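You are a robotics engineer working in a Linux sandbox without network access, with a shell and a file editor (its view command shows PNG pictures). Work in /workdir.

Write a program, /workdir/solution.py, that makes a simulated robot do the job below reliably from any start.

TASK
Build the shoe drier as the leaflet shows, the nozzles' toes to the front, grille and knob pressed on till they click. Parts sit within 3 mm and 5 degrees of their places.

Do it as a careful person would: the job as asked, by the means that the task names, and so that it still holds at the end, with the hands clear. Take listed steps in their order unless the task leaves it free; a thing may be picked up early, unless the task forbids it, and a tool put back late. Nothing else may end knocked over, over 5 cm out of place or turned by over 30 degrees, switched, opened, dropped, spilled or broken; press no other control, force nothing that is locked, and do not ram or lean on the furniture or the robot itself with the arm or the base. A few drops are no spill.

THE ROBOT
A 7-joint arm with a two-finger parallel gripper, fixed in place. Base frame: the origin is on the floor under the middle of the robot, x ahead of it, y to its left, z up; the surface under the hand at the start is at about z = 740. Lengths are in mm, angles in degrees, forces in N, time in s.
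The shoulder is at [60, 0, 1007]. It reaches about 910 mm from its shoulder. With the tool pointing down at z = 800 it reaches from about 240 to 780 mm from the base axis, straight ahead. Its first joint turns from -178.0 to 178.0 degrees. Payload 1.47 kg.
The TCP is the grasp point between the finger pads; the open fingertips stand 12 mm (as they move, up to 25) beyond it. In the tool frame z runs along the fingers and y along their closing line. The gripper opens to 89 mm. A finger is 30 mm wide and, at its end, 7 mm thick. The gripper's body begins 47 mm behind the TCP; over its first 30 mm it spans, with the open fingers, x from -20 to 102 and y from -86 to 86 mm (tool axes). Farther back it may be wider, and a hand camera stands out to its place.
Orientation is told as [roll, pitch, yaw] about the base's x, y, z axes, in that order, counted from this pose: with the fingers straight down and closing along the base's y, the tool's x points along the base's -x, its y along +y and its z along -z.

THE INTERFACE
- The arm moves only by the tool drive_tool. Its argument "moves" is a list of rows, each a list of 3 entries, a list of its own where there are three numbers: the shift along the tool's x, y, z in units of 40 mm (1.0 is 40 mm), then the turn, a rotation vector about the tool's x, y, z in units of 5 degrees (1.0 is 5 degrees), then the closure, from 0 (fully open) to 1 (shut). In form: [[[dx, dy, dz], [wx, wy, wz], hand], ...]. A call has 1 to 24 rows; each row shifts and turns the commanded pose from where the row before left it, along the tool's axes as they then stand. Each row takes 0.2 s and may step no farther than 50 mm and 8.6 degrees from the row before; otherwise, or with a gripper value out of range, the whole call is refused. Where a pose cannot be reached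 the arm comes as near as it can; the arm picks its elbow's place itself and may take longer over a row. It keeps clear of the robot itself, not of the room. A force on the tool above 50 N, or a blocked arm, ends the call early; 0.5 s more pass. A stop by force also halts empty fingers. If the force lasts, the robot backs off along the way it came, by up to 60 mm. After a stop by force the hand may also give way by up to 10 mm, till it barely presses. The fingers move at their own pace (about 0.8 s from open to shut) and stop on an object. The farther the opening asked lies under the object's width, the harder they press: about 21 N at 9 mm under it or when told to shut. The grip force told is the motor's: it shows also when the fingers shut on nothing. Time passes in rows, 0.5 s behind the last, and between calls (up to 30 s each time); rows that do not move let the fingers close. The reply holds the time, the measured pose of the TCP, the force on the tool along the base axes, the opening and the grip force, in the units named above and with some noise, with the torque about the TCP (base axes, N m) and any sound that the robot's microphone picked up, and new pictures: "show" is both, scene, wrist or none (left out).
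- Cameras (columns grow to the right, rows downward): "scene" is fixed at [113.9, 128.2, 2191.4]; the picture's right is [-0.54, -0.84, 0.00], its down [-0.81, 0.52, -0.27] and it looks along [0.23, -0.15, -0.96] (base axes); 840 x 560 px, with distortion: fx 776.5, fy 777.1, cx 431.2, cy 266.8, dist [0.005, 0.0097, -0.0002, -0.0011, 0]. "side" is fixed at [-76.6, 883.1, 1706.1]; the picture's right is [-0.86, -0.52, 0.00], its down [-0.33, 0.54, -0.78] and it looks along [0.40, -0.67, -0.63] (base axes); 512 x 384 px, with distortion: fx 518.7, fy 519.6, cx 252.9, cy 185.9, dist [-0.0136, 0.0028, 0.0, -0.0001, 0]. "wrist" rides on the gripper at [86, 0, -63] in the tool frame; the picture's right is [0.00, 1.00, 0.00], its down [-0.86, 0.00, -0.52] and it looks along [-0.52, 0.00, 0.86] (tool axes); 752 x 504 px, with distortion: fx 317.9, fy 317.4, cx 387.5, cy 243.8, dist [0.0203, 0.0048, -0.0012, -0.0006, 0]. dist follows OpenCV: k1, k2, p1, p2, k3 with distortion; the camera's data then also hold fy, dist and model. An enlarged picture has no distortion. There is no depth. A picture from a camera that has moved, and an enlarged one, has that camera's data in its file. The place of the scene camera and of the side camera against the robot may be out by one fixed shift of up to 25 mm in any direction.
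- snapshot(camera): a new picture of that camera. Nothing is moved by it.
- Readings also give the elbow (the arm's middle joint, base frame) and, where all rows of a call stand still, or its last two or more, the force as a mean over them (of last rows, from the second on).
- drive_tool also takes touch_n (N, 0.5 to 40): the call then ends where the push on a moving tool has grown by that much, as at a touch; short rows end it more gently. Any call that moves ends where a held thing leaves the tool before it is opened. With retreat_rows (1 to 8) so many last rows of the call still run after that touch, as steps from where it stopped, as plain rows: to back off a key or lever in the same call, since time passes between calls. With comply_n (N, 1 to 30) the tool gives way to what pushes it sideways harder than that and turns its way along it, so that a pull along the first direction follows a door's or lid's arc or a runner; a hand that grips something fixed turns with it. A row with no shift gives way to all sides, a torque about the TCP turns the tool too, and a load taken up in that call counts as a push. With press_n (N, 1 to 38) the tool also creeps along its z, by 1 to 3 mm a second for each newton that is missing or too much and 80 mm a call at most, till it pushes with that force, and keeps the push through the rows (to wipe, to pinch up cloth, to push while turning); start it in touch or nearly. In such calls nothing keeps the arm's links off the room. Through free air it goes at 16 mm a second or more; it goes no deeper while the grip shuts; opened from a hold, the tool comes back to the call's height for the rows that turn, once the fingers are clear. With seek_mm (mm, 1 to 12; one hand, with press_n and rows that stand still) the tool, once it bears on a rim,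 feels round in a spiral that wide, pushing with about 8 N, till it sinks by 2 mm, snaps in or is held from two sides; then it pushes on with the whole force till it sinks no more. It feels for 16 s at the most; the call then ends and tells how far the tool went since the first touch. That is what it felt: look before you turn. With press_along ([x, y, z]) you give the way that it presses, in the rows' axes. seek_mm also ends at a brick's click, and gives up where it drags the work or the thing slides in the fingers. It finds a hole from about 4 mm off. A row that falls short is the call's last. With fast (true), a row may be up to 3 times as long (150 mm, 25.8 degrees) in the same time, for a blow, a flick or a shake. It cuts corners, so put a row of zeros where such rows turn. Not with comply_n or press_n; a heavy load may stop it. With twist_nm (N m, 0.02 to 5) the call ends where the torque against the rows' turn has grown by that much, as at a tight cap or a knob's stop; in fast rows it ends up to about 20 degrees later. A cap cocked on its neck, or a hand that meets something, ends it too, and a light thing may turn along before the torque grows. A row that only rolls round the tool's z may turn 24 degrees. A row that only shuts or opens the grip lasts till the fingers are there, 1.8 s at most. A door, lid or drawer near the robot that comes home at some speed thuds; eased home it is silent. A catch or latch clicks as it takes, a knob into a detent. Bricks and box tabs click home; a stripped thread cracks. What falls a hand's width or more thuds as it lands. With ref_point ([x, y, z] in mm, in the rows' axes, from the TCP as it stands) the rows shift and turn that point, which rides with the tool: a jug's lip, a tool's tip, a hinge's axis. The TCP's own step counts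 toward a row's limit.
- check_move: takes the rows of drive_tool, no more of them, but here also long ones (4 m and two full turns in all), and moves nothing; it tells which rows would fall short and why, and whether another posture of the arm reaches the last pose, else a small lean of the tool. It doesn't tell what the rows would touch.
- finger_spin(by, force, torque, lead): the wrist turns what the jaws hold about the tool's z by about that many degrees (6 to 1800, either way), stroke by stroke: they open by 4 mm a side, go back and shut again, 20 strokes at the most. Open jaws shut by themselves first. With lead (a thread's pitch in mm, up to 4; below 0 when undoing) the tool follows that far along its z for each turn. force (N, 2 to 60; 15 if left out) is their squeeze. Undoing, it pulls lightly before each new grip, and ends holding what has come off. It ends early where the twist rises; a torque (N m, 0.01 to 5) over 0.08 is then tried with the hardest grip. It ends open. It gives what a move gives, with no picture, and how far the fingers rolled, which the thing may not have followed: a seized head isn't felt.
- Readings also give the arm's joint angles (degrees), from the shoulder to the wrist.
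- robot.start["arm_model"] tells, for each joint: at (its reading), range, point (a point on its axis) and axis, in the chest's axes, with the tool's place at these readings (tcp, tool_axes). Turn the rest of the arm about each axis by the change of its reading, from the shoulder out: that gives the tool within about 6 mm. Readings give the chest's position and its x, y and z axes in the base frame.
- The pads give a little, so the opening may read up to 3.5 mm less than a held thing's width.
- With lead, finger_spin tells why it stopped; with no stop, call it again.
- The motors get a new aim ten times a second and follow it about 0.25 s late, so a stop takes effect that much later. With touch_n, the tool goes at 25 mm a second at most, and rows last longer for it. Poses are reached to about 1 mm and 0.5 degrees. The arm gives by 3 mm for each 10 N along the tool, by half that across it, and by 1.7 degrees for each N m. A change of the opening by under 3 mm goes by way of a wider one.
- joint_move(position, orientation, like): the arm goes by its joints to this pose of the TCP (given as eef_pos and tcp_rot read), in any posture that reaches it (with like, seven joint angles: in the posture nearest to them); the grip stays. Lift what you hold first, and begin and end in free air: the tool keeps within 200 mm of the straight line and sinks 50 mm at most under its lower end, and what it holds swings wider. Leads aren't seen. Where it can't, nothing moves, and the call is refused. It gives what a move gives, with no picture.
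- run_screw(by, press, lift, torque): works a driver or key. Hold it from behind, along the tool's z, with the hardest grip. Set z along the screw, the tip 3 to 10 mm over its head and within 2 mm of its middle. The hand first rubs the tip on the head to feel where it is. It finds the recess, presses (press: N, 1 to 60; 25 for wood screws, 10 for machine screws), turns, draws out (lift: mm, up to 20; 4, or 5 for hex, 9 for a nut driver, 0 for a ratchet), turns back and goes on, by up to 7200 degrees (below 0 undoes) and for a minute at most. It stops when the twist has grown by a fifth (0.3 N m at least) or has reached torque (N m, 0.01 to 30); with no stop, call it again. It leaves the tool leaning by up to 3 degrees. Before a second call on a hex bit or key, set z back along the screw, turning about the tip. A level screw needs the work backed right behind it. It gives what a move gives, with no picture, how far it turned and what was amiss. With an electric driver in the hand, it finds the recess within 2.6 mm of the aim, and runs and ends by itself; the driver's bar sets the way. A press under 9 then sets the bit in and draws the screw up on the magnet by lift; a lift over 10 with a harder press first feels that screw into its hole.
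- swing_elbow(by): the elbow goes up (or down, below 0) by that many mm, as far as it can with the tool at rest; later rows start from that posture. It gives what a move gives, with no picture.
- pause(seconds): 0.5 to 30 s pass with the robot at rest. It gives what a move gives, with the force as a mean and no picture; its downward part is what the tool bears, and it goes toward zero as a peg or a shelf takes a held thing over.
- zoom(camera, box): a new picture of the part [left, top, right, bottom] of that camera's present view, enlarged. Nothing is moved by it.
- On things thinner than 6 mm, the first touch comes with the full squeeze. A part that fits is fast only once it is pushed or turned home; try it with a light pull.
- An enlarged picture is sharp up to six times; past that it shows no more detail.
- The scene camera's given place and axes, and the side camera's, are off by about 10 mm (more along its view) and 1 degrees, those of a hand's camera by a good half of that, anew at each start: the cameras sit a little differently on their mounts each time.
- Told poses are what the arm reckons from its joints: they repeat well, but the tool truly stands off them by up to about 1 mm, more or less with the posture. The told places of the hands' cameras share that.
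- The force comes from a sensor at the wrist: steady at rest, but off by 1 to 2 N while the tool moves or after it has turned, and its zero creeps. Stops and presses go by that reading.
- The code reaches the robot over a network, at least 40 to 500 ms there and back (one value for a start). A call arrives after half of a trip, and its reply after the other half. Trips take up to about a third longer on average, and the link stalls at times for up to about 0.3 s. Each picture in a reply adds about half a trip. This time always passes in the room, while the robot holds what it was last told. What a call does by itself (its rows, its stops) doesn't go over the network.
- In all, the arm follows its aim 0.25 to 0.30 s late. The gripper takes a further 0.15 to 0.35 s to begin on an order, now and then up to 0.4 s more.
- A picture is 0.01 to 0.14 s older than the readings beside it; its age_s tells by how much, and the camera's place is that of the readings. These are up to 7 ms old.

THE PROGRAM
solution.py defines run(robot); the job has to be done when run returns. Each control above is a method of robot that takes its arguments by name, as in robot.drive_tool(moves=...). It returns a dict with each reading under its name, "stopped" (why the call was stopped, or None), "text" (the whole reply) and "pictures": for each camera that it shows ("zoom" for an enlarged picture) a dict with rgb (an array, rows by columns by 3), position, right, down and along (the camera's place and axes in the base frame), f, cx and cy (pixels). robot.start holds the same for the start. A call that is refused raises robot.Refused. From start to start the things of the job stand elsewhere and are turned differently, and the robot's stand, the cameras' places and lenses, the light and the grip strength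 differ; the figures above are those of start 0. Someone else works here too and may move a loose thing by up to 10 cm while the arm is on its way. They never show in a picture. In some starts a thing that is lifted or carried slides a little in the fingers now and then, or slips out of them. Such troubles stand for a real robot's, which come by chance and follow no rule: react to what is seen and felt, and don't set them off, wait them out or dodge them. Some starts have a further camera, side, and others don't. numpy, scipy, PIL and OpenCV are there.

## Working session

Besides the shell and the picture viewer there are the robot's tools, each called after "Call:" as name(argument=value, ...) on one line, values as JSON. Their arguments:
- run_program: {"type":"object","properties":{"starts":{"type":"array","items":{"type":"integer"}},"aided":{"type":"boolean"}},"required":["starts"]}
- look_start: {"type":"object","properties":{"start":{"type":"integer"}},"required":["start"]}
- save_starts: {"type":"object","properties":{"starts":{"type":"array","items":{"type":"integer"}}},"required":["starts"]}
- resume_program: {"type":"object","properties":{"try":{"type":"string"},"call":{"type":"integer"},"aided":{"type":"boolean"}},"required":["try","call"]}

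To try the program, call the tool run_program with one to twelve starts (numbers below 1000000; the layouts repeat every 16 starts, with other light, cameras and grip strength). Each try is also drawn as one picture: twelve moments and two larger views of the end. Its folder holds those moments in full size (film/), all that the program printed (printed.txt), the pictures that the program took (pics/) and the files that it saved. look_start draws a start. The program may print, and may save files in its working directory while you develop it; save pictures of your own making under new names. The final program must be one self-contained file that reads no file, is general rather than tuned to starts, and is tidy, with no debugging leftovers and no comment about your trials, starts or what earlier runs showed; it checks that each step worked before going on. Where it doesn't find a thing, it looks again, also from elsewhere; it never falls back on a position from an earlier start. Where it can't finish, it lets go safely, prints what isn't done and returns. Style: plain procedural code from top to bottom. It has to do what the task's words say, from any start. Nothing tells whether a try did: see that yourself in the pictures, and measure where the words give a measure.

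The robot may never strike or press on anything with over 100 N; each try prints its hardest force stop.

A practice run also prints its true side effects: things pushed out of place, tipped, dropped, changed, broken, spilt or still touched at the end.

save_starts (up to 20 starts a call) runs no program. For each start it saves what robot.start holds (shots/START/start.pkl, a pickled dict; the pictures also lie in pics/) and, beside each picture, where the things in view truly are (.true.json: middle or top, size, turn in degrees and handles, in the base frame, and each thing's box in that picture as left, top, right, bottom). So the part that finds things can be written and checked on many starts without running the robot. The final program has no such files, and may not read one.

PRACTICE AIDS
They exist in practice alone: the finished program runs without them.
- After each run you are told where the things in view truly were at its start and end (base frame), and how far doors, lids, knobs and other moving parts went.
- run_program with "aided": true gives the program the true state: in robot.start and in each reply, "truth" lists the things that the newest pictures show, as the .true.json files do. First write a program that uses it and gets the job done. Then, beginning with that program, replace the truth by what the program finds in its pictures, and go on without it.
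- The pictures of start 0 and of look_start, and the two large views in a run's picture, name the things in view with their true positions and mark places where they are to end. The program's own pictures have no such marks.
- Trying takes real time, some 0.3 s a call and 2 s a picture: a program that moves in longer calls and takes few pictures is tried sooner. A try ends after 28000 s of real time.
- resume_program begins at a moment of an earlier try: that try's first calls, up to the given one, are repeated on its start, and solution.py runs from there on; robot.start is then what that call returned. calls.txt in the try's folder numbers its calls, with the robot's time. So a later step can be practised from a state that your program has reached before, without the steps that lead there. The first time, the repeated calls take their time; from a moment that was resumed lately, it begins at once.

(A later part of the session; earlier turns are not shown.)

View /workdir/dev/o1.png

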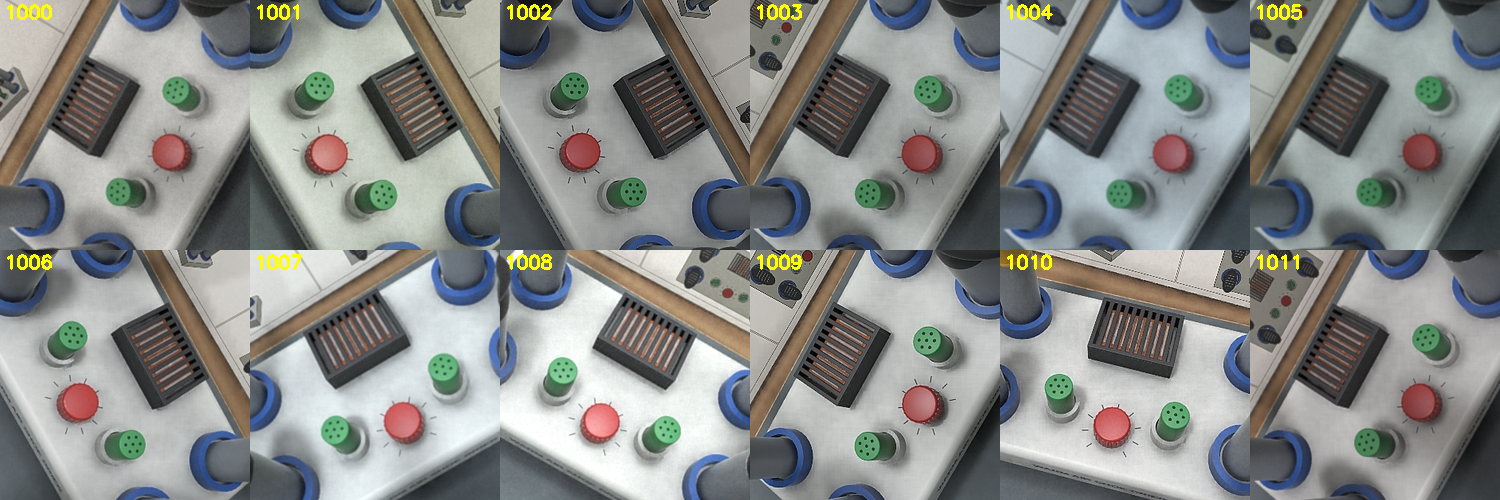

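View /workdir/dev/o2.png

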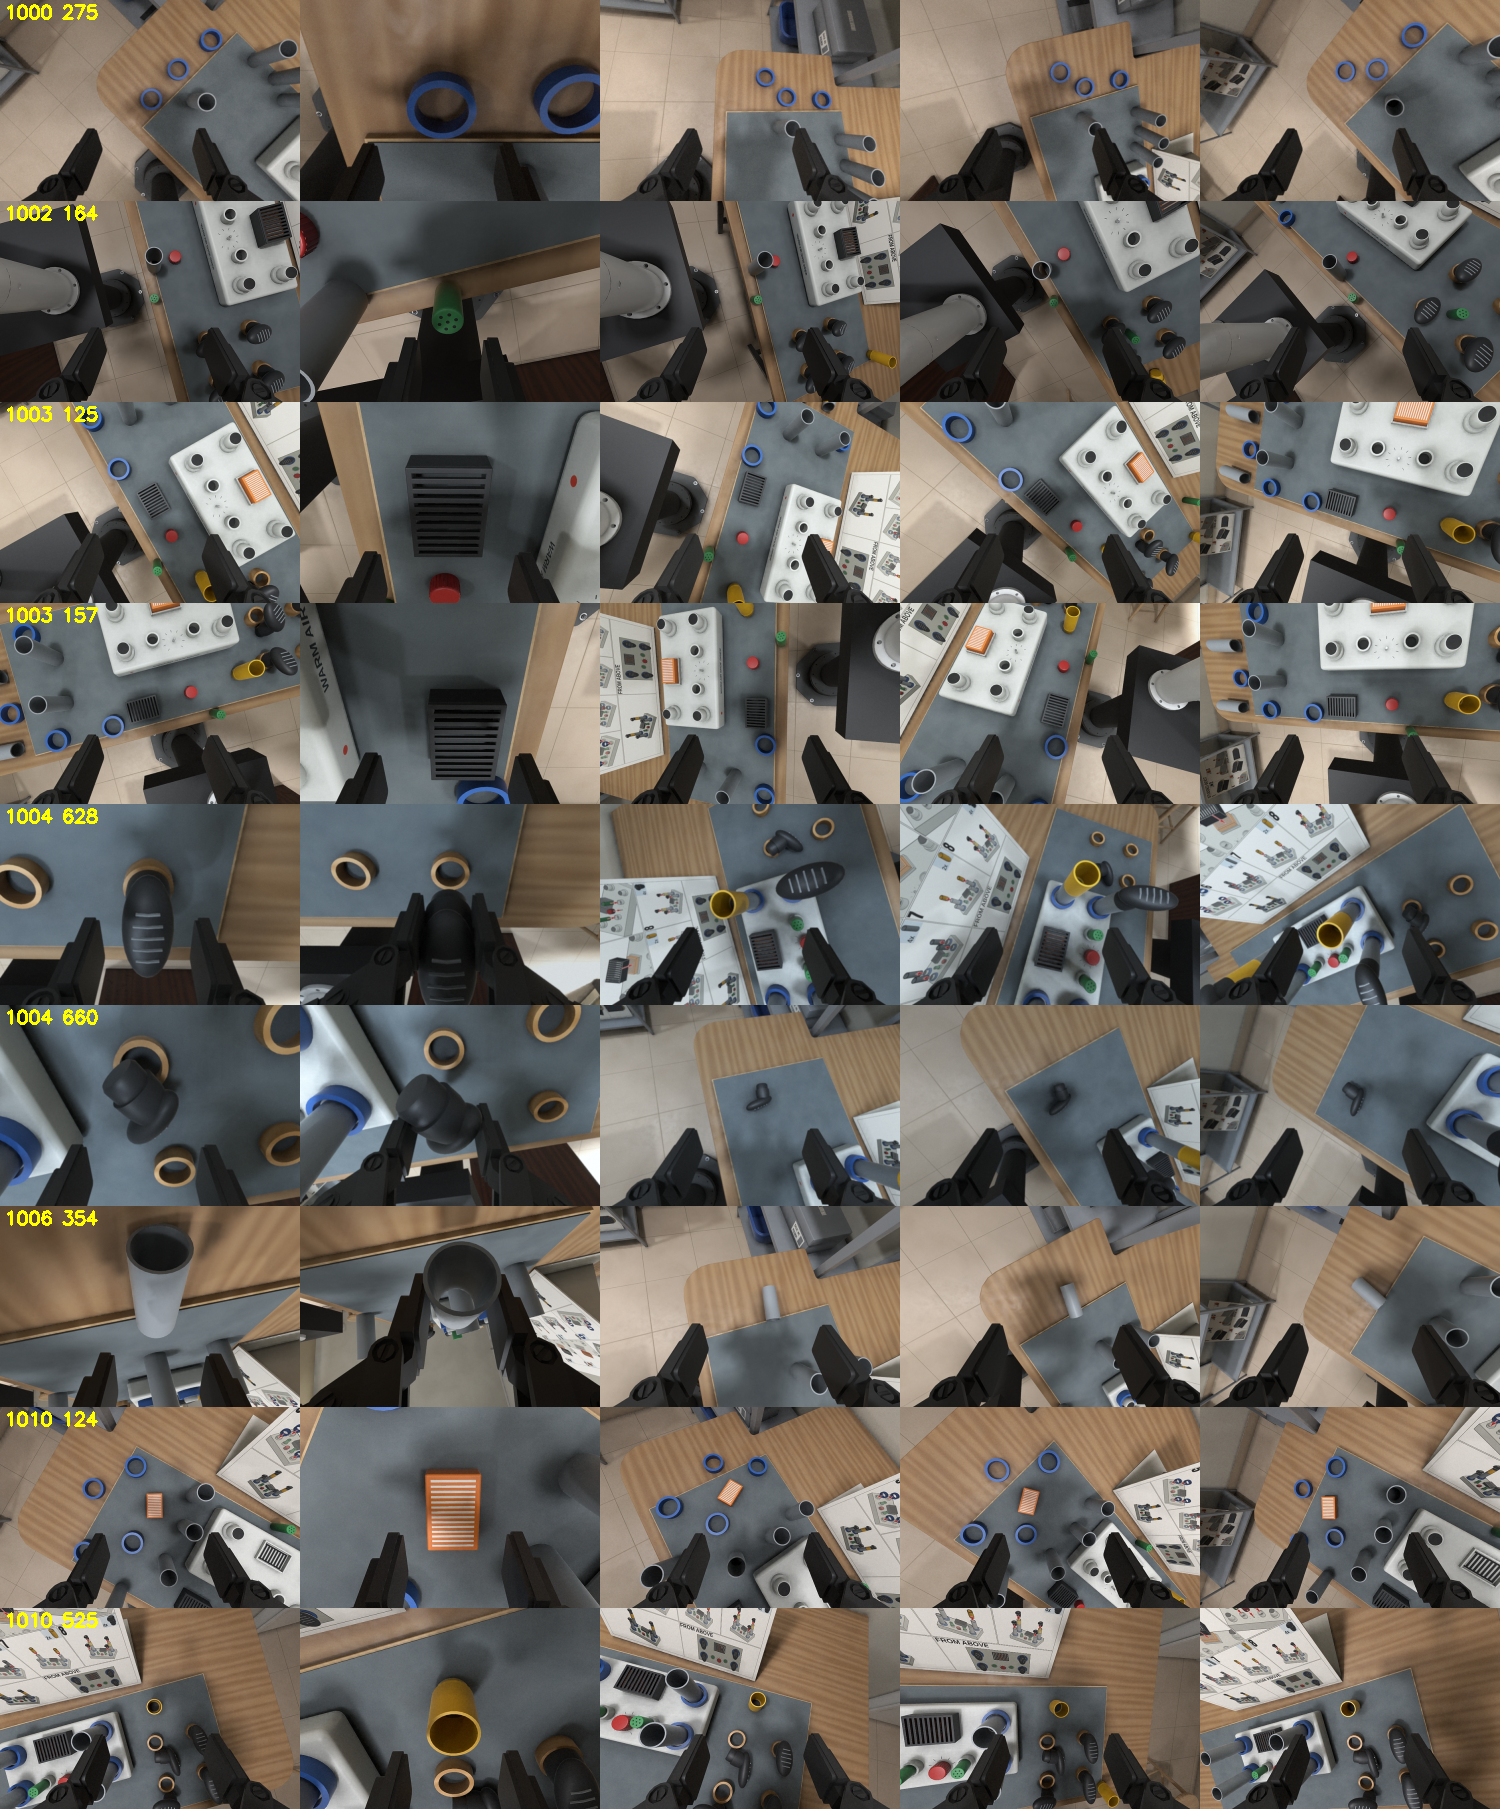

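```bash
cd /workdir; cat > solution.py <<'E'
def run(robot):
    print(" | ".join(l for l in robot.start["text"].splitlines() if not l.startswith(("chest", "elbow", "joints allow", "torque")))[:700])
E
```

```text
(no output)
```

Call:
resume_program(try="024_start1002", call=145)

```text
start 1002: the program ran to its end; ended at 225 s after 0 calls; force stops 0; side effects: airer tube2 is still touched; picture: runs/025_start1002/film.png
truly, at the start (base frame, mm): drip collar middle [642.0, 318.0, 758.0], turned -172.0 degrees; air tube middle [379.0, 373.0, 792.0], turned -72.0 degrees; nozzle middle [400.0, -225.0, 784.0], turned -90.0 degrees; drip collar middle [339.0, 282.0, 758.0], turned -69.0 degrees; air tube middle [720.0, 246.0, 782.0], turned 178.0 degrees; nozzle middle [400.0, -335.0, 784.0], turned -90.0 degrees; drip collar middle [401.0, 444.0, 748.0], turned 27.0 degrees; air tube middle [330.0, -7.0, 792.0], turned -178.0 degrees; riser tube middle [460.0, -475.0, 758.0], turned 173.0 degrees; nozzle middle [515.0, -225.0, 784.0], turned -90.0 degrees; drip collar middle [545.0, 254.0, 758.0], turned -114.0 degrees; air tube middle [629.0, 186.0, 792.0], turned -111.0 degrees; riser tube middle [670.0, -383.0, 782.0], turned 159.0 degrees; nozzle middle [515.0, -335.0, 784.0], turned -90.0 degrees; charcoal cartridge middle [309.0, -88.0, 762.0], turned 34.0 degrees; charcoal cartridge middle [442.0, -275.0, 772.0], turned 104.0 degrees
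truly, at the end (base frame, mm): drip collar middle [642.0, 318.0, 758.0], turned -172.0 degrees; air tube middle [379.0, 373.0, 792.0], turned -72.0 degrees; nozzle middle [400.0, -225.0, 784.0], turned -90.0 degrees; drip collar middle [339.0, 282.0, 758.0], turned -69.0 degrees; air tube middle [720.0, 246.0, 782.0], turned 178.0 degrees; nozzle middle [400.0, -335.0, 784.0], turned -90.0 degrees; drip collar middle [401.0, 444.0, 748.0], turned 27.0 degrees; air tube middle [330.0, -7.0, 793.0], turned -178.0 degrees; riser tube middle [460.0, -475.0, 758.0], turned 173.0 degrees; nozzle middle [515.0, -225.0, 784.0], turned -90.0 degrees; drip collar middle [545.0, 254.0, 758.0], turned -114.0 degrees; air tube middle [629.0, 186.0, 792.0], turned -111.0 degrees; riser tube middle [670.0, -383.0, 782.0], turned 159.0 degrees; nozzle middle [515.0, -335.0, 784.0], turned -90.0 degrees; charcoal cartridge middle [309.0, -88.0, 762.0], turned 34.0 degrees; charcoal cartridge middle [442.0, -275.0, 772.0], turned 104.0 degrees
time: 225.4 | eef_pos: [309.1, -85.9, 792.4] | tcp_rot: [0.0, -0.2, 165.3] | force: [-0.2, -0.2, 0.3] | width: 33.1 | gripper_force: 0.4 | joint angles: [-19.1, -19.0, 0.0, 170.0, 0.0, 29.2, -4.4] | stopped in row 10: the force on the tool changed by as much as was asked; the commanded pose now lies on the row's line, as far along as the tool got
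```

Call:
resume_program(try="024_start1003", call=112)

```text
start 1003: the program ran to its end; ended at 158 s after 0 calls; force stops 0; side effects: airer grille is still touched; picture: runs/026_start1003/film.png
truly, at the start (base frame, mm): drip collar middle [448.0, 487.0, 748.0], turned -22.0 degrees; air tube middle [438.0, 344.0, 792.0], turned -174.0 degrees; nozzle middle [400.0, -175.0, 784.0], turned -90.0 degrees; drip collar middle [353.0, 384.0, 758.0], turned -54.0 degrees; air tube middle [359.0, 530.0, 757.0], turned 176.0 degrees; nozzle middle [400.0, -285.0, 784.0], turned -90.0 degrees; drip collar middle [351.0, 241.0, 758.0], turned -102.0 degrees; air tube middle [554.0, 339.0, 792.0], turned -180.0 degrees; riser tube middle [399.0, -100.0, 782.0], turned -159.0 degrees; nozzle middle [498.0, -180.0, 783.0], turned 129.0 degrees; drip collar middle [623.0, 390.0, 758.0], turned -158.0 degrees; air tube middle [545.0, 522.0, 758.0], turned 177.0 degrees; riser tube middle [660.0, -334.0, 782.0], turned 145.0 degrees; nozzle middle [515.0, -285.0, 784.0], turned -90.0 degrees; charcoal cartridge middle [315.0, -18.0, 762.0], turned -49.0 degrees; charcoal cartridge middle [711.0, -201.0, 762.0], turned 86.0 degrees
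truly, at the end (base frame, mm): drip collar middle [448.0, 487.0, 748.0], turned -22.0 degrees; air tube middle [438.0, 344.0, 792.0], turned -174.0 degrees; nozzle middle [400.0, -175.0, 784.0], turned -90.0 degrees; drip collar middle [353.0, 384.0, 758.0], turned -54.0 degrees; air tube middle [359.0, 530.0, 757.0], turned 176.0 degrees; nozzle middle [400.0, -285.0, 784.0], turned -90.0 degrees; drip collar middle [351.0, 241.0, 758.0], turned -102.0 degrees; air tube middle [554.0, 339.0, 792.0], turned -180.0 degrees; riser tube middle [399.0, -100.0, 782.0], turned -159.0 degrees; nozzle middle [498.0, -180.0, 783.0], turned 129.0 degrees; drip collar middle [623.0, 390.0, 758.0], turned -158.0 degrees; air tube middle [545.0, 522.0, 758.0], turned 177.0 degrees; riser tube middle [660.0, -334.0, 782.0], turned 145.0 degrees; nozzle middle [515.0, -285.0, 784.0], turned -90.0 degrees; charcoal cartridge middle [315.0, -18.0, 762.0], turned -49.0 degrees; charcoal cartridge middle [711.0, -201.0, 762.0], turned 86.0 degrees
time: 158.3 | eef_pos: [387.5, 130.5, 793.7] | tcp_rot: [0.0, 0.2, -90.2] | force: [-0.5, 0.0, 0.5] | width: 65.9 | gripper_force: 0.6 | joint angles: [21.0, -2.1, 0.6, 152.9, 0.4, 29.1, -68.4] | stopped in row 10: the force on the tool changed by as much as was asked; the commanded pose now lies on the row's line, as far along as the tool got
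```

Call:
resume_program(try="024_start1010", call=111)

```text
start 1010: the program ran to its end; ended at 177 s after 0 calls; force stops 0; side effects: none; picture: runs/027_start1010/film.png
truly, at the start (base frame, mm): drip collar middle [474.0, 485.0, 758.0], turned -168.0 degrees; air tube middle [735.0, 315.0, 792.0], turned -158.0 degrees; nozzle middle [479.0, -113.0, 783.0], turned 152.0 degrees; drip collar middle [622.0, 550.0, 748.0], turned -143.0 degrees; air tube middle [552.0, 296.0, 792.0], turned 80.0 degrees; nozzle middle [500.0, -235.0, 784.0], turned -90.0 degrees; drip collar middle [725.0, 480.0, 758.0], turned -115.0 degrees; air tube middle [655.0, 296.0, 792.0], turned -91.0 degrees; riser tube middle [722.0, -149.0, 782.0], turned -21.0 degrees; nozzle middle [572.0, -143.0, 769.0], turned 153.0 degrees; drip collar middle [553.0, 392.0, 758.0], turned 160.0 degrees; air tube middle [429.0, 359.0, 792.0], turned 158.0 degrees; riser tube middle [458.0, -303.0, 782.0], turned -57.0 degrees; nozzle middle [615.0, -235.0, 784.0], turned -90.0 degrees; charcoal cartridge middle [769.0, 89.0, 772.0], turned -95.0 degrees; charcoal cartridge middle [454.0, 0.0, 772.0], turned -33.0 degrees
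truly, at the end (base frame, mm): drip collar middle [474.0, 485.0, 758.0], turned -168.0 degrees; air tube middle [735.0, 315.0, 792.0], turned -158.0 degrees; nozzle middle [479.0, -113.0, 783.0], turned 152.0 degrees; drip collar middle [622.0, 550.0, 748.0], turned -143.0 degrees; air tube middle [552.0, 296.0, 792.0], turned 80.0 degrees; nozzle middle [500.0, -235.0, 784.0], turned -90.0 degrees; drip collar middle [725.0, 480.0, 758.0], turned -115.0 degrees; air tube middle [655.0, 296.0, 792.0], turned -91.0 degrees; riser tube middle [722.0, -149.0, 782.0], turned -21.0 degrees; nozzle middle [572.0, -143.0, 769.0], turned 153.0 degrees; drip collar middle [553.0, 392.0, 758.0], turned 160.0 degrees; air tube middle [429.0, 359.0, 792.0], turned 158.0 degrees; riser tube middle [458.0, -303.0, 782.0], turned -57.0 degrees; nozzle middle [615.0, -235.0, 784.0], turned -90.0 degrees; charcoal cartridge middle [769.0, 89.0, 772.0], turned -95.0 degrees; charcoal cartridge middle [454.0, 0.0, 772.0], turned -33.0 degrees
time: 176.5 | eef_pos: [660.2, 389.2, 783.3] | tcp_rot: [-0.2, 12.1, -149.1] | force: [-0.4, 0.0, 0.2] | mean force: [-0.24, 0.07, 0.21] | width: 26.8 | gripper_force: 0.1 | joint angles: [32.2, 52.6, 1.2, 72.6, -1.7, 42.6, 3.1]
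```

Call:
resume_program(try="024_start1010", call=484)

```text
start 1010: the program ran to its end; ended at 767 s after 0 calls; force stops 0; side effects: airer riser2 is still touched; picture: runs/028_start1010/film.png
truly, at the start (base frame, mm): drip collar middle [474.0, 485.0, 758.0], turned -168.0 degrees; air tube middle [735.0, 315.0, 792.0], turned -158.0 degrees; nozzle middle [479.0, -113.0, 783.0], turned 152.0 degrees; drip collar middle [622.0, 550.0, 748.0], turned -143.0 degrees; air tube middle [552.0, 296.0, 792.0], turned 80.0 degrees; nozzle middle [500.0, -235.0, 784.0], turned -90.0 degrees; drip collar middle [725.0, 480.0, 758.0], turned -115.0 degrees; air tube middle [655.0, 296.0, 792.0], turned -91.0 degrees; riser tube middle [722.0, -149.0, 782.0], turned -21.0 degrees; nozzle middle [572.0, -143.0, 769.0], turned 153.0 degrees; drip collar middle [553.0, 392.0, 758.0], turned 160.0 degrees; air tube middle [429.0, 359.0, 792.0], turned 158.0 degrees; riser tube middle [458.0, -303.0, 782.0], turned -57.0 degrees; nozzle middle [615.0, -235.0, 784.0], turned -90.0 degrees; charcoal cartridge middle [769.0, 89.0, 772.0], turned -95.0 degrees; charcoal cartridge middle [454.0, 0.0, 772.0], turned -33.0 degrees
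truly, at the end (base frame, mm): drip collar middle [698.0, 210.0, 803.0], turned 162.0 degrees; air tube middle [608.0, -10.0, 845.0], turned 168.0 degrees; nozzle middle [479.0, -113.0, 783.0], turned 152.0 degrees; drip collar middle [608.0, 210.0, 803.0], turned 111.0 degrees; air tube middle [698.0, -9.0, 845.0], turned 49.0 degrees; nozzle middle [500.0, -235.0, 784.0], turned -90.0 degrees; drip collar middle [606.0, -10.0, 803.0], turned -10.0 degrees; air tube middle [607.0, 210.0, 845.0], turned -106.0 degrees; riser tube middle [722.0, -148.0, 843.0], turned -21.0 degrees; nozzle middle [572.0, -143.0, 769.0], turned 153.0 degrees; drip collar middle [698.0, -10.0, 803.0], turned 100.0 degrees; air tube middle [697.0, 211.0, 845.0], turned 127.0 degrees; riser tube middle [458.0, -303.0, 782.0], turned -57.0 degrees; nozzle middle [615.0, -235.0, 784.0], turned -90.0 degrees; charcoal cartridge middle [617.0, 54.0, 817.0], turned -95.0 degrees; charcoal cartridge middle [615.0, 146.0, 817.0], turned -18.0 degrees
time: 767.0 | eef_pos: [722.3, -148.4, 870.2] | tcp_rot: [0.1, 0.2, 165.2] | force: [0.1, 0.0, -0.2] | width: 35.6 | gripper_force: 22.8 | joint angles: [-12.2, 48.2, -0.6, 62.1, 0.3, 69.5, 2.1]
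```

Call:
resume_program(try="024_start1000", call=247)

```text
start 1000: the program ran to its end; ended at 365 s after 0 calls; force stops 0; side effects: none; picture: runs/029_start1000/film.png
truly, at the start (base frame, mm): drip collar middle [397.0, 494.0, 748.0], turned 75.0 degrees; air tube middle [470.0, 414.0, 792.0], turned 1.0 degrees; nozzle middle [400.0, -175.0, 784.0], turned -90.0 degrees; drip collar middle [370.0, 381.0, 758.0], turned -57.0 degrees; air tube middle [634.0, 251.0, 792.0], turned -83.0 degrees; nozzle middle [400.0, -285.0, 784.0], turned -90.0 degrees; drip collar middle [499.0, 499.0, 748.0], turned 61.0 degrees; air tube middle [652.0, 375.0, 792.0], turned 158.0 degrees; riser tube middle [516.0, -341.0, 782.0], turned -154.0 degrees; nozzle middle [515.0, -175.0, 784.0], turned -90.0 degrees; drip collar middle [612.0, 492.0, 748.0], turned -118.0 degrees; air tube middle [657.0, 305.0, 792.0], turned 85.0 degrees; riser tube middle [624.0, -272.0, 782.0], turned 9.0 degrees; nozzle middle [515.0, -285.0, 784.0], turned -90.0 degrees; charcoal cartridge middle [338.0, -235.0, 772.0], turned -91.0 degrees; charcoal cartridge middle [429.0, -118.0, 772.0], turned 33.0 degrees
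truly, at the end (base frame, mm): drip collar middle [438.0, 558.0, 748.0], turned 69.0 degrees; air tube middle [470.0, 414.0, 792.0], turned 1.0 degrees; nozzle middle [400.0, -175.0, 784.0], turned -90.0 degrees; drip collar middle [598.0, 160.0, 803.0], turned -102.0 degrees; air tube middle [634.0, 251.0, 792.0], turned -83.0 degrees; nozzle middle [400.0, -285.0, 784.0], turned -90.0 degrees; drip collar middle [499.0, 499.0, 748.0], turned 61.0 degrees; air tube middle [652.0, 375.0, 792.0], turned 158.0 degrees; riser tube middle [516.0, -341.0, 782.0], turned -154.0 degrees; nozzle middle [515.0, -175.0, 784.0], turned -90.0 degrees; drip collar middle [612.0, 492.0, 748.0], turned -118.0 degrees; air tube middle [657.0, 305.0, 792.0], turned 85.0 degrees; riser tube middle [624.0, -272.0, 782.0], turned 9.0 degrees; nozzle middle [515.0, -285.0, 784.0], turned -90.0 degrees; charcoal cartridge middle [517.0, 96.0, 817.0], turned -1.0 degrees; charcoal cartridge middle [516.0, 4.0, 817.0], turned -12.0 degrees
time: 365.3 | eef_pos: [396.4, 493.6, 764.9] | tcp_rot: [-0.3, 0.1, -90.0] | force: [0.2, 0.1, 0.3] | mean force: [0.13, 0.13, 0.2] | width: 42.0 | gripper_force: 0.0 | joint angles: [54.8, 39.1, 1.0, 96.2, -0.4, 44.7, -34.1]
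```

```bash
cd /workdir; cp dev/final_024.py solution.py; md5sum solution.py
```

```text
46646355b4df6093f20c65395f9307d3  solution.py
```

```bash
cd /workdir; ls runs/025_start1002 runs/025_start1002/pics runs/025_start1002/film; sed -n 478,493p runs/024_start1010/calls.txt; python - <<'E'
import cv2
im=cv2.imread('/workdir/runs/025_start1002/film.png'); print(im.shape)
cv2.imwrite('/workdir/dev/o1.png',im[600:])
E
```

```text
runs/025_start1002:
calls.txt
film
film.png
printed.txt
solution.py

runs/025_start1002/film:
00_0s.png
01_12s.png
02_28s.png
03_40s.png
04_58s.png
05_71s.png
06_116s.png
07_131s.png
08_157s.png
09_178s.png
10_212s.png
11_225s.png
478 758.5 s drive_tool
479 758.8 s zoom
480 760.6 s drive_tool
481 763.3 s drive_tool
482 764.8 s drive_tool
483 766.0 s drive_tool
484 768.2 s drive_tool
485 769.8 s drive_tool
486 771.6 s drive_tool
487 773.2 s drive_tool
488 774.2 s drive_tool
489 776.1 s joint_move
490 778.0 s joint_move
491 779.1 s drive_tool
492 779.4 s zoom
493 780.7 s drive_tool
(1000, 1280, 3)ls: cannot access 'runs/025_start1002/pics': No such file or directory
```

View /workdir/dev/o1.png

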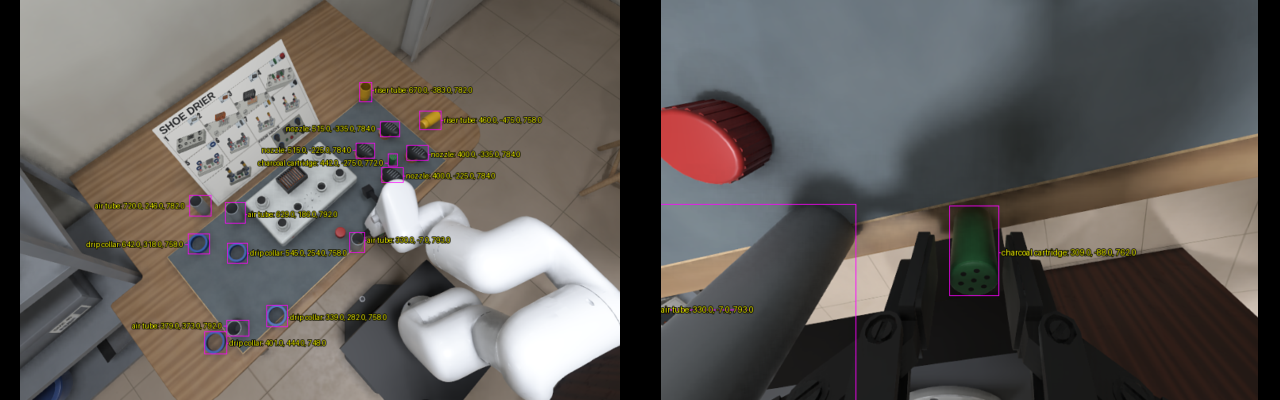

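```bash
cd /workdir && md5sum solution.py dev/final_024.py && wc -l solution.py && ls && grep -n "def finger_solids" -A45 src/b_model.py
```

```text
46646355b4df6093f20c65395f9307d3  solution.py
46646355b4df6093f20c65395f9307d3  dev/final_024.py
1724 solution.py
dev
pics
runs
shots
solution.py
src
src_019
src_023
start0
v
89:def finger_solids(width):
90-    """The two fingers in the tool's frame, five solids each, the pad first."""
91-    tip, y = fingertip(width), width / 2
92-    lean = np.degrees(np.arcsin((y - 9) / 55))
93-    finger = [block((-15.5, 15.5), (y, y + 7), (tip - 40, tip)),
94-              block((-15.5, 15.5), (y + 2, y + 12), (tip - 40, tip - 17)),
95-              block((-17, 17), (y + 3, y + 19), (tip - 54, tip - 38)),
96-              block((-15, 15), (y + 10, y + 34), (tip - 69, tip - 50)),
97-              solid(BOX, shift(0, 28, -83) @ turn("x", -lean) @ shift(0, 0, 22), (17, 16, 26))]
98-    return finger + placed(turn("z", 180), finger)
99-
100-
101-def body_solids():
102-    """The gripper's body, the camera and its bracket."""
103-    return [block((-20, 20), (-50, 50), (-100, -66)), block((-38, 38), (-50, 50), (-150, -85)),
104-            solid(BOX, CAMERA @ shift(0, 0, -10), (24, 22, 16)),
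105-            solid(BOX, shift(62, 0, -112) @ turn("y", 42), (8, 12, 45))]
```

```bash
cd /workdir && sed -n 1,420p solution.py
```

```text
"""Build the shoe drier in the leaflet's order, by sight and by touch.

The hand camera finds the drier's base, is calibrated on it, and then finds the loose parts by fitting
their shapes to its pictures. For each seat in turn a part is measured from close by, taken, measured again
in the fingers, lowered until it bears, and checked in its seat. A part that can't go there in one move is
set down on the mat on the way; one that has been moved or has slipped out is looked for again.

Lengths are in mm, angles in degrees and forces in N; a pose is a 4 x 4 matrix.
"""
import itertools
import re

import cv2
import numpy as np
from numpy.linalg import inv, norm
from scipy.optimize import least_squares
from scipy.spatial import KDTree
from scipy.spatial.transform import Rotation


# ---------------------------------------------------------------- poses

def shift(x, y, z):
    pose = np.eye(4)
    pose[:3, 3] = x, y, z
    return pose


def turn(axes, angles):
    pose = np.eye(4)
    pose[:3, :3] = Rotation.from_euler(axes, angles, degrees=True).as_matrix()
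    return pose


def spin(vector):
    pose = np.eye(4)
    pose[:3, :3] = Rotation.from_rotvec(vector, degrees=True).as_matrix()
    return pose


def spin_of(pose):
    return Rotation.from_matrix(pose[..., :3, :3]).as_rotvec(degrees=True)


def moved_to(pose, point):
    return shift(*(point - pose[:3, 3])) @ pose


def close(a, b, mm, degrees):
    change = inv(a) @ b
    return (norm(change[..., :3, 3], axis=-1) < mm) & (norm(spin_of(change), axis=-1) < degrees)


def apply(pose, points):
    return np.asarray(points, float) @ pose[:3, :3].T + pose[:3, 3]


def unit(vectors):
    return vectors / np.maximum(norm(vectors, axis=-1, keepdims=True), 1e-9)


def heading(vector):
    return np.degrees(np.arctan2(vector[..., 1], vector[..., 0]))


def wrapped(angle):
    return (angle + 180) % 360 - 180


def angle_between(a, b):
    return np.degrees(np.arccos(np.clip(unit(a) @ unit(b), -1, 1)))


def swing(a, b):
    """The shortest turn that takes direction a to direction b."""
    return spin(unit(np.cross(a, b)) * angle_between(a, b))


def grid(*axes):
    return np.stack(np.meshgrid(*axes, indexing="ij"), -1).astype(float)


# ---------------------------------------------------------------- solids

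# A solid's form lists the groups of axes in which it is round.
BOX, ROUND, EGG = ([0], [1], [2]), ([0, 1], [2]), ([0, 1, 2],)


def solid(form, pose, half, bore=0):
    return {"form": form, "pose": pose, "half": np.array(half, float), "bore": bore}


def cylinder(radius, low, high, bore=0, at=(0, 0)):
    return solid(ROUND, shift(*at, (low + high) / 2), (radius, radius, (high - low) / 2), bore)


def block(xs, ys, zs):
    ends = np.array([xs, ys, zs], float)
    return solid(BOX, shift(*ends.mean(1)), np.ptp(ends, axis=1) / 2)


def placed(pose, solids):
    return [dict(body, pose=pose @ body["pose"]) for body in solids]


def local(body, points):
    return (points - body["pose"][:3, 3]) @ body["pose"][:3, :3]


def distance(solids, points, within=1e4):
    """Distance of each point from the nearest solid (negative inside), up to `within`."""
    nearest = np.full(points.shape[:-1], float(within))
    flat = points.reshape(-1, 3)
    low, high = flat.min(0, initial=1e6) - within, flat.max(0, initial=-1e6) + within
    for body in solids:
        middle, extent = body["pose"][:3, 3], np.abs(body["pose"][:3, :3]) @ body["half"]
        if (middle + extent < low).any() or (middle - extent > high).any():
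            continue
        q, half = local(body, points), body["half"]
        if body["form"] == EGG:
            scale = norm(q / half, axis=-1) + 1e-9
            gap = scale * (scale - 1) / (norm(q / half ** 2, axis=-1) + 1e-9)
        else:
            gaps = np.array([norm(q[..., axes], axis=-1) - half[axes[0]] for axes in body["form"]])
            if body["bore"]:
                gaps[0] = np.maximum(gaps[0], body["bore"] - half[0] - gaps[0])
            gap = norm(np.maximum(gaps, 0), axis=0) + np.minimum(gaps.max(0), 0)
        nearest = np.minimum(nearest, gap)
    return nearest


def passage(start, way):
    """Where lines enter and leave the unit ball."""
    a, b = (way * way).sum(-1) + 1e-12, (start * way).sum(-1)
    root = np.sqrt(np.maximum(b * b - a * ((start * start).sum(-1) - 1), 0))
    return (-b - root) / a, (-b + root) / a


def crossing(body, points, ends):
    """Where the lines from the points to their ends enter and leave a solid, its bore included."""
    start, half = local(body, points), body["half"] - 0.2
    way = local(body, ends) - start
    spans = np.array([passage(start[..., axes] / half[axes], way[..., axes] / half[axes])
                      for axes in body["form"]])
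    return np.maximum(spans[:, 0].max(0), 0), np.minimum(spans[:, 1].min(0), 1)


def hidden(solids, points, eye):
    """Which of the points the solids hide from the eye."""
    covered = np.zeros(len(points), bool)
    for body in solids:
        first, last = crossing(body, points, eye)
        through = last > first
        if body["bore"]:
            start, end = (local(body, at)[..., :2] / (body["bore"] + 0.2) for at in (points, eye))
            enter, leave = passage(start, end - start)
            through &= (first < enter) | (last > leave)
        covered |= through
    return covered


# An edge is an array of points, each paired with a second one a little farther along it.

def circle(radius, height, at=(0, 0)):
    angles = np.linspace(0, 2 * np.pi, int(np.clip(3 * radius, 6, 48)), endpoint=False)
    angles = angles[:, None] + [0, 0.01]
    return np.stack([at[0] + radius * np.cos(angles), at[1] + radius * np.sin(angles),
                     np.full(angles.shape, height)], -1)


def line(a, b, step=3):
    a, b = np.array(a, float), np.array(b, float)
    count = int(np.clip(norm(b - a) / step, 2, 30))
    along = (np.arange(count)[:, None] + [0.5, 0.55]) / count
    return a + along[..., None] * (b - a)


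def edges_of(body, eye):
    """The creases of a solid, and its contour as seen from the eye."""
    half, eye = body["half"], local(body, eye)
    if body["form"] == BOX:
        corners = np.array(list(itertools.product((-1, 1), repeat=3)))
        edges = [line(a * half, b * half) for a, b in itertools.combinations(corners, 2)
                 if (a != b).sum() == 1]
    elif body["form"] == ROUND:
        edges = [circle(radius, z) for radius in (half[0], body["bore"]) if radius
                 for z in (-half[2], half[2])]
        if norm(eye[:2]) > half[0]:
            aside = np.arccos(half[0] / norm(eye[:2]))
            for angle in np.arctan2(eye[1], eye[0]) + np.array([-aside, aside]):
                x, y = half[0] * np.cos(angle), half[0] * np.sin(angle)
                edges.append(line((x, y, -half[2]), (x, y, half[2])))
    else:
        near = min(1 / norm(eye / half), 0.9)
        rim = circle(20 * np.sqrt(1 - near ** 2), 20 * near) / 20
        edges = [apply(swing(np.array([0, 0, 1.0]), eye / half), rim) * half]
    return apply(body["pose"], np.concatenate(edges))


def skin(solids, step):
    """Points spread over the surfaces of the solids."""
    points = []
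    for body in solids:
        cube = grid(*[np.linspace(-1, 1, int(np.ceil(2 * half / step)) + 1) for half in body["half"]])
        cube = cube[np.abs(cube).max(-1) == 1]
        for axes in body["form"]:
            cube[:, axes] = unit(cube[:, axes]) * np.abs(cube[:, axes]).max(1, keepdims=True)
        cube *= body["half"]
        points.append(apply(body["pose"], cube[norm(cube[:, :2], axis=1) >= body["bore"]]))
    return np.concatenate(points)


# ---------------------------------------------------------------- the kit and the bench

UP = np.array([0, 0, 1.0])

# A part's frame lies in the middle of its foot with z up; a nozzle's toe points along x.
# The base's frame has x to its back and y to its left.
PLUG = [cylinder(15.25, 3.5, 15), cylinder(13.25, 0, 3.5)]
HEAD = shift(12.15, 0, 49.1) @ turn("y", -21.1)
RIBS = [np.array([x + side, y, 13.4 * np.sqrt(1 - ((x + side) / 38) ** 2) - 0.12 * abs(y)])
        for x in (-12.8, -4.9, 3.3, 11.8, 20.1) for side in (-1.1, 1.1) for y in (-4, 0, 4)]
SPIGOTS = [(x, y) for x in (45, -45) for y in (110, -110)]
SOCKETS = [(-36, 46), (-36, -46)]
SHAFT, WELL = (-46, 0), (42, 0)

SHAPES = {
    "base": [block((-85, 85), (-150, 150), (0, 45)), cylinder(2.5, 45, 57, at=SHAFT)]
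    + [cylinder(20.4, 45, 53, at=at) for at in SPIGOTS]
    + [cylinder(15.2, 53, 69, at=at) for at in SPIGOTS]
    + [cylinder(14.8, 45, 59, 11.5, at) for at in SOCKETS]
    + [block((18.5, 65.5), (side * 32, side * 34.5), (45, 51)) for side in (-1, 1)]
    + [block((42 + side * 21, 42 + side * 23.5), (-32, 32), (45, 51)) for side in (-1, 1)],
    "filter": [block((-19.6, 19.6), (-30.6, 30.6), (0.4, 17.6))],
    "grille": [block((-27.1, 27.1), (-38.1, 38.1), (0, 24))],
    "cartridge": [cylinder(10.7, 1.4, 43.7)],
    "knob": [cylinder(14.8, 0.8, 17.2)],
    "collar": [cylinder(27, 0, 16, 21)],
    "air tube": [cylinder(18, 0, 85, 15.85)],
    "riser": [cylinder(18, 15, 65, 15.85), *PLUG],
    "nozzle": [cylinder(18, 15, 39), solid(EGG, HEAD, (38.1, 18.9, 13.05)), *PLUG],
}

# Edges that show on a part besides those of its solids.
MARKS = {
    "base": [circle(12, 71, at) for at in SPIGOTS] + [circle(11.4, 59, at) for at in SOCKETS],
    "filter": [line((-16, y, 18.1), (16, y, 18.1), 10) for y in np.arange(-27, 28, 2)],
    "grille": [line((-23, y + side, 24), (23, y + side, 24), 15)
               for y in np.linspace(-32.6, 32.6, 10) for side in (-1.7, 1.7)]
    + [side * line((24, 35, 0), corner) for corner in ((-24, 35, 0), (24, -35, 0)) for side in (-1, 1)],
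    "cartridge": [circle(1.2, 43.8)],
    "knob": [circle(3, 0.7)],
    "riser": [circle(12.85, 17.5)],
    "nozzle": [apply(HEAD, [[point, point + (0, 0.1, 0)] for point in RIBS])],
}


def seat(kind, at, height, depth, yaw=0):
    """Where a part belongs on the base, and how far it slides in or on to get there."""
    return {"kind": kind, "pose": shift(*at, height) @ turn("z", yaw), "depth": depth}


# The leaflet's steps in their order. The risers go on the two back tubes.
SEATS = ([seat("filter", WELL, 45, 6), seat("grille", WELL, 45, 18)]
         + [seat("cartridge", at, 45, 14) for at in SOCKETS] + [seat("knob", SHAFT, 45, 12)]
         + [seat("collar", at, 45, 26) for at in SPIGOTS]
         + [seat("air tube", at, 53, 18) for at in SPIGOTS]
         + [seat("riser", at, 123, 15) for at in SPIGOTS[:2]]
         + [seat("nozzle", at, 123, 15, 180) for at in SPIGOTS[2:]]
         + [seat("nozzle", at, 173, 15, 180) for at in SPIGOTS[:2]])
CLICKING = ("grille", "knob")

# The bench, in the frame of the base.
HOLDERS = [(x, y) for x in (-23.5, -138.5) for y in (-225, -335)]
MAT = block((-226, 116), (-409, 409), (-10, 0))
TABLE = [block((-254, 530), (-600, 488), (-60, -10)), block((-254, 124), (-600, 600), (-60, -10))]
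SHELF = block((133, 560), (496, 1400), (-750, 1200))
BENCH = [MAT, *TABLE, SHELF] + [cylinder(21, 0, 16, 16.3, at) for at in HOLDERS]

# The leaflet's frame lies in the middle of its lower edge, with x up the page.
LEAFLET = [block((0, 305), (-212, 212), (-6, 2))]


# ---------------------------------------------------------------- the hand

FULL_WIDTH = 89
POINTING_DOWN = np.diag([-1.0, 1, -1, 1])
CAMERA = shift(86, 0, -63) @ turn("y", -31.1) @ turn("z", 90)

# The hand may cover the foot of the picture. This is that strip, in the camera's frame.
HOOD = [block((-40, 40), (13.5, 30), (19, 20))]


def fingertip(width):
    """How far the fingertips stand beyond the TCP; they swing on links 55 mm long."""
    return np.sqrt(55 ** 2 - (width / 2 - 9) ** 2) - 29.7


def finger_solids(width):
    """The two fingers in the tool's frame, five solids each, the pad first."""
    tip, y = fingertip(width), width / 2
    lean = np.degrees(np.arcsin((y - 9) / 55))
    finger = [block((-15.5, 15.5), (y, y + 7), (tip - 40, tip)),
              block((-15.5, 15.5), (y + 2, y + 12), (tip - 40, tip - 17)),
              block((-17, 17), (y + 3, y + 19), (tip - 54, tip - 38)),
              block((-15, 15), (y + 10, y + 34), (tip - 69, tip - 50)),
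              solid(BOX, shift(0, 28, -83) @ turn("x", -lean) @ shift(0, 0, 22), (17, 16, 26))]
    return finger + placed(turn("z", 180), finger)


def body_solids():
    """The gripper's body, the camera and its bracket."""
    return [block((-20, 20), (-50, 50), (-100, -66)), block((-38, 38), (-50, 50), (-150, -85)),
            solid(BOX, CAMERA @ shift(0, 0, -10), (24, 22, 16)),
            solid(BOX, shift(62, 0, -112) @ turn("y", 42), (8, 12, 45))]


# ---------------------------------------------------------------- the arm

WRIST_REACH = 640


def arm_at(cell, joints):
    """The joints' points and axes and the tool's pose, for each row of joint angles."""
    model, count = cell["arm"], len(joints)
    frame = np.tile(cell["chest"], (count, 1, 1))
    points, axes = np.zeros((2, count, 7, 3))
    for i in range(7):
        point, axis = np.array(model["point"][i]), unit(np.array(model["axis"][i]))
        points[:, i] = frame[:, :3, :3] @ point + frame[:, :3, 3]
        axes[:, i] = frame[:, :3, :3] @ axis
        step = np.tile(np.eye(4), (count, 1, 1))
        step[:, :3, :3] = Rotation.from_rotvec(
            np.outer(joints[:, i] - model["at"][i], axis), degrees=True).as_matrix()
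        step[:, :3, 3] = point - step[:, :3, :3] @ point
        frame = frame @ step
    tool = shift(*model["tcp"])
    tool[:3, :3] = Rotation.from_matrix(np.transpose(model["tool_axes"])).as_matrix()
    return points, axes, frame @ tool


def postures(cell, poses, reach=WRIST_REACH):
    """Elbow-up joint angles for each pose, and whether they reach it with some room to spare."""
    poses = np.array(poses)
    shoulder = apply(cell["chest"], cell["arm"]["point"][0])
    low, high = np.transpose(cell["arm"]["range"])
    along, across = poses[:, :3, 2], poses[:, :3, 0]
    level = across + (along - UP) * across[:, 2:] / np.maximum(1 - along[:, 2:], 0.1)
    joints = np.tile([0, 10, 0, 100, 0, 70, 0.0], (len(poses), 1))
    joints[:, 0] = heading(poses[:, :3, 3] - 200 * along - shoulder)
    joints[:, 6] = wrapped(joints[:, 0] - heading(level))
    for _ in range(18):
        points, axes, tool = arm_at(cell, joints)
        twist = np.radians(spin_of(poses[:, :3, :3] @ tool[:, :3, :3].transpose(0, 2, 1)))
        miss = np.hstack([poses[:, :3, 3] - tool[:, :3, 3], 200 * twist])
        rates = np.concatenate([np.cross(axes, tool[:, None, :3, 3] - points), 200 * axes], -1)
        step = (rates @ np.linalg.solve(rates.transpose(0, 2, 1) @ rates + 100 * np.eye(6),
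                                        miss[..., None]))[..., 0]
        joints += np.degrees(step) / np.maximum(np.abs(step).max(1, keepdims=True) / 0.3, 1)
    wrist = points[:, 5] - shoulder
    reached = ((norm(miss, axis=1) < 1) & (joints > low + 3).all(1) & (joints < high - 3).all(1)
               & (np.abs(joints[:, 2::2]) < (70, 100, 160)).all(1)
               & (joints[:, 1] > -50) & (np.abs(joints[:, 5]) > 10)
               & (norm(wrist, axis=1) < reach) & (norm(wrist[:, :2], axis=1) > 140))
    return joints, reached


def arm_balls(cell, joints):
    """Centres of balls, 50 mm in radius, that cover the forearm and the wrist."""
    points, axes, tool = arm_at(cell, np.atleast_2d(joints))
    balls = [tool[:, :3, 3] - back * tool[:, :3, 2] for back in (180, 220, 250)]
    balls += [points[:, 5] - back * axes[:, 4] + side * axes[:, 5]
              for back in (0, 60, 120) for side in (-45, 0, 45)]
    balls += [points[:, 5] - back * axes[:, 4] for back in (180, 240, 300)]
    return np.stack(balls, 1)


def obstacles(cell, but=()):
    """The solids of all that is on the bench, but for the held part and those named."""
    solids = (placed(cell["base"], BENCH + placed(cell["leaflet"], LEAFLET))
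              + placed(cell["base"], SHAPES["base"]))
    for part in cell["parts"]:
        if not any(part is other for other in (*but, cell["held"])):
            solids += placed(part["pose"], SHAPES[part["kind"]])
    return solids


def swept(poses, points):
    poses = np.array(poses)
    return points @ poses[:, :3, :3].transpose(0, 2, 1) + poses[:, None, :3, 3]


def note(cell, reply):
    """Take in a reply: the tool's pose and what was heard."""
    cell["reply"] = reply
    cell["tool"] = shift(*(reply["eef_pos"] + cell["bias"])) @ turn("xyz", reply["tcp_rot"]) @ POINTING_DOWN
    # A catch snaps or clicks as it takes, and pops as it comes undone.
    for sound in re.findall("snap|click|pop", str(reply.get("heard"))):
        cell["clicked"] = sound != "pop"
    return reply


def between(a, b, share):
    pose = a @ spin(share * spin_of(inv(a) @ b))
    return moved_to(pose, a[:3, 3] + share * (b[:3, 3] - a[:3, 3]))


def drive(cell, poses, step=40, **options):
    """Move through the poses. True if the tool got to the last of them."""
    track = [cell["tool"]]
    for pose in poses:
        start = track[-1]
        change = inv(start) @ pose
        count = int(max(norm(change[:3, 3]) / step, norm(spin_of(change)) / 8)) + 1
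        track += [between(start, pose, (i + 1) / count) for i in range(count)]
    # A short last row brings the tool in gently and exactly.
    last = norm(track[-1][:3, 3] - track[-2][:3, 3])
    if last > 6:
        track.insert(-1, between(track[-2], track[-1], 1 - 2.5 / last))
    closure = 1 - cell["width"] / FULL_WIDTH
```

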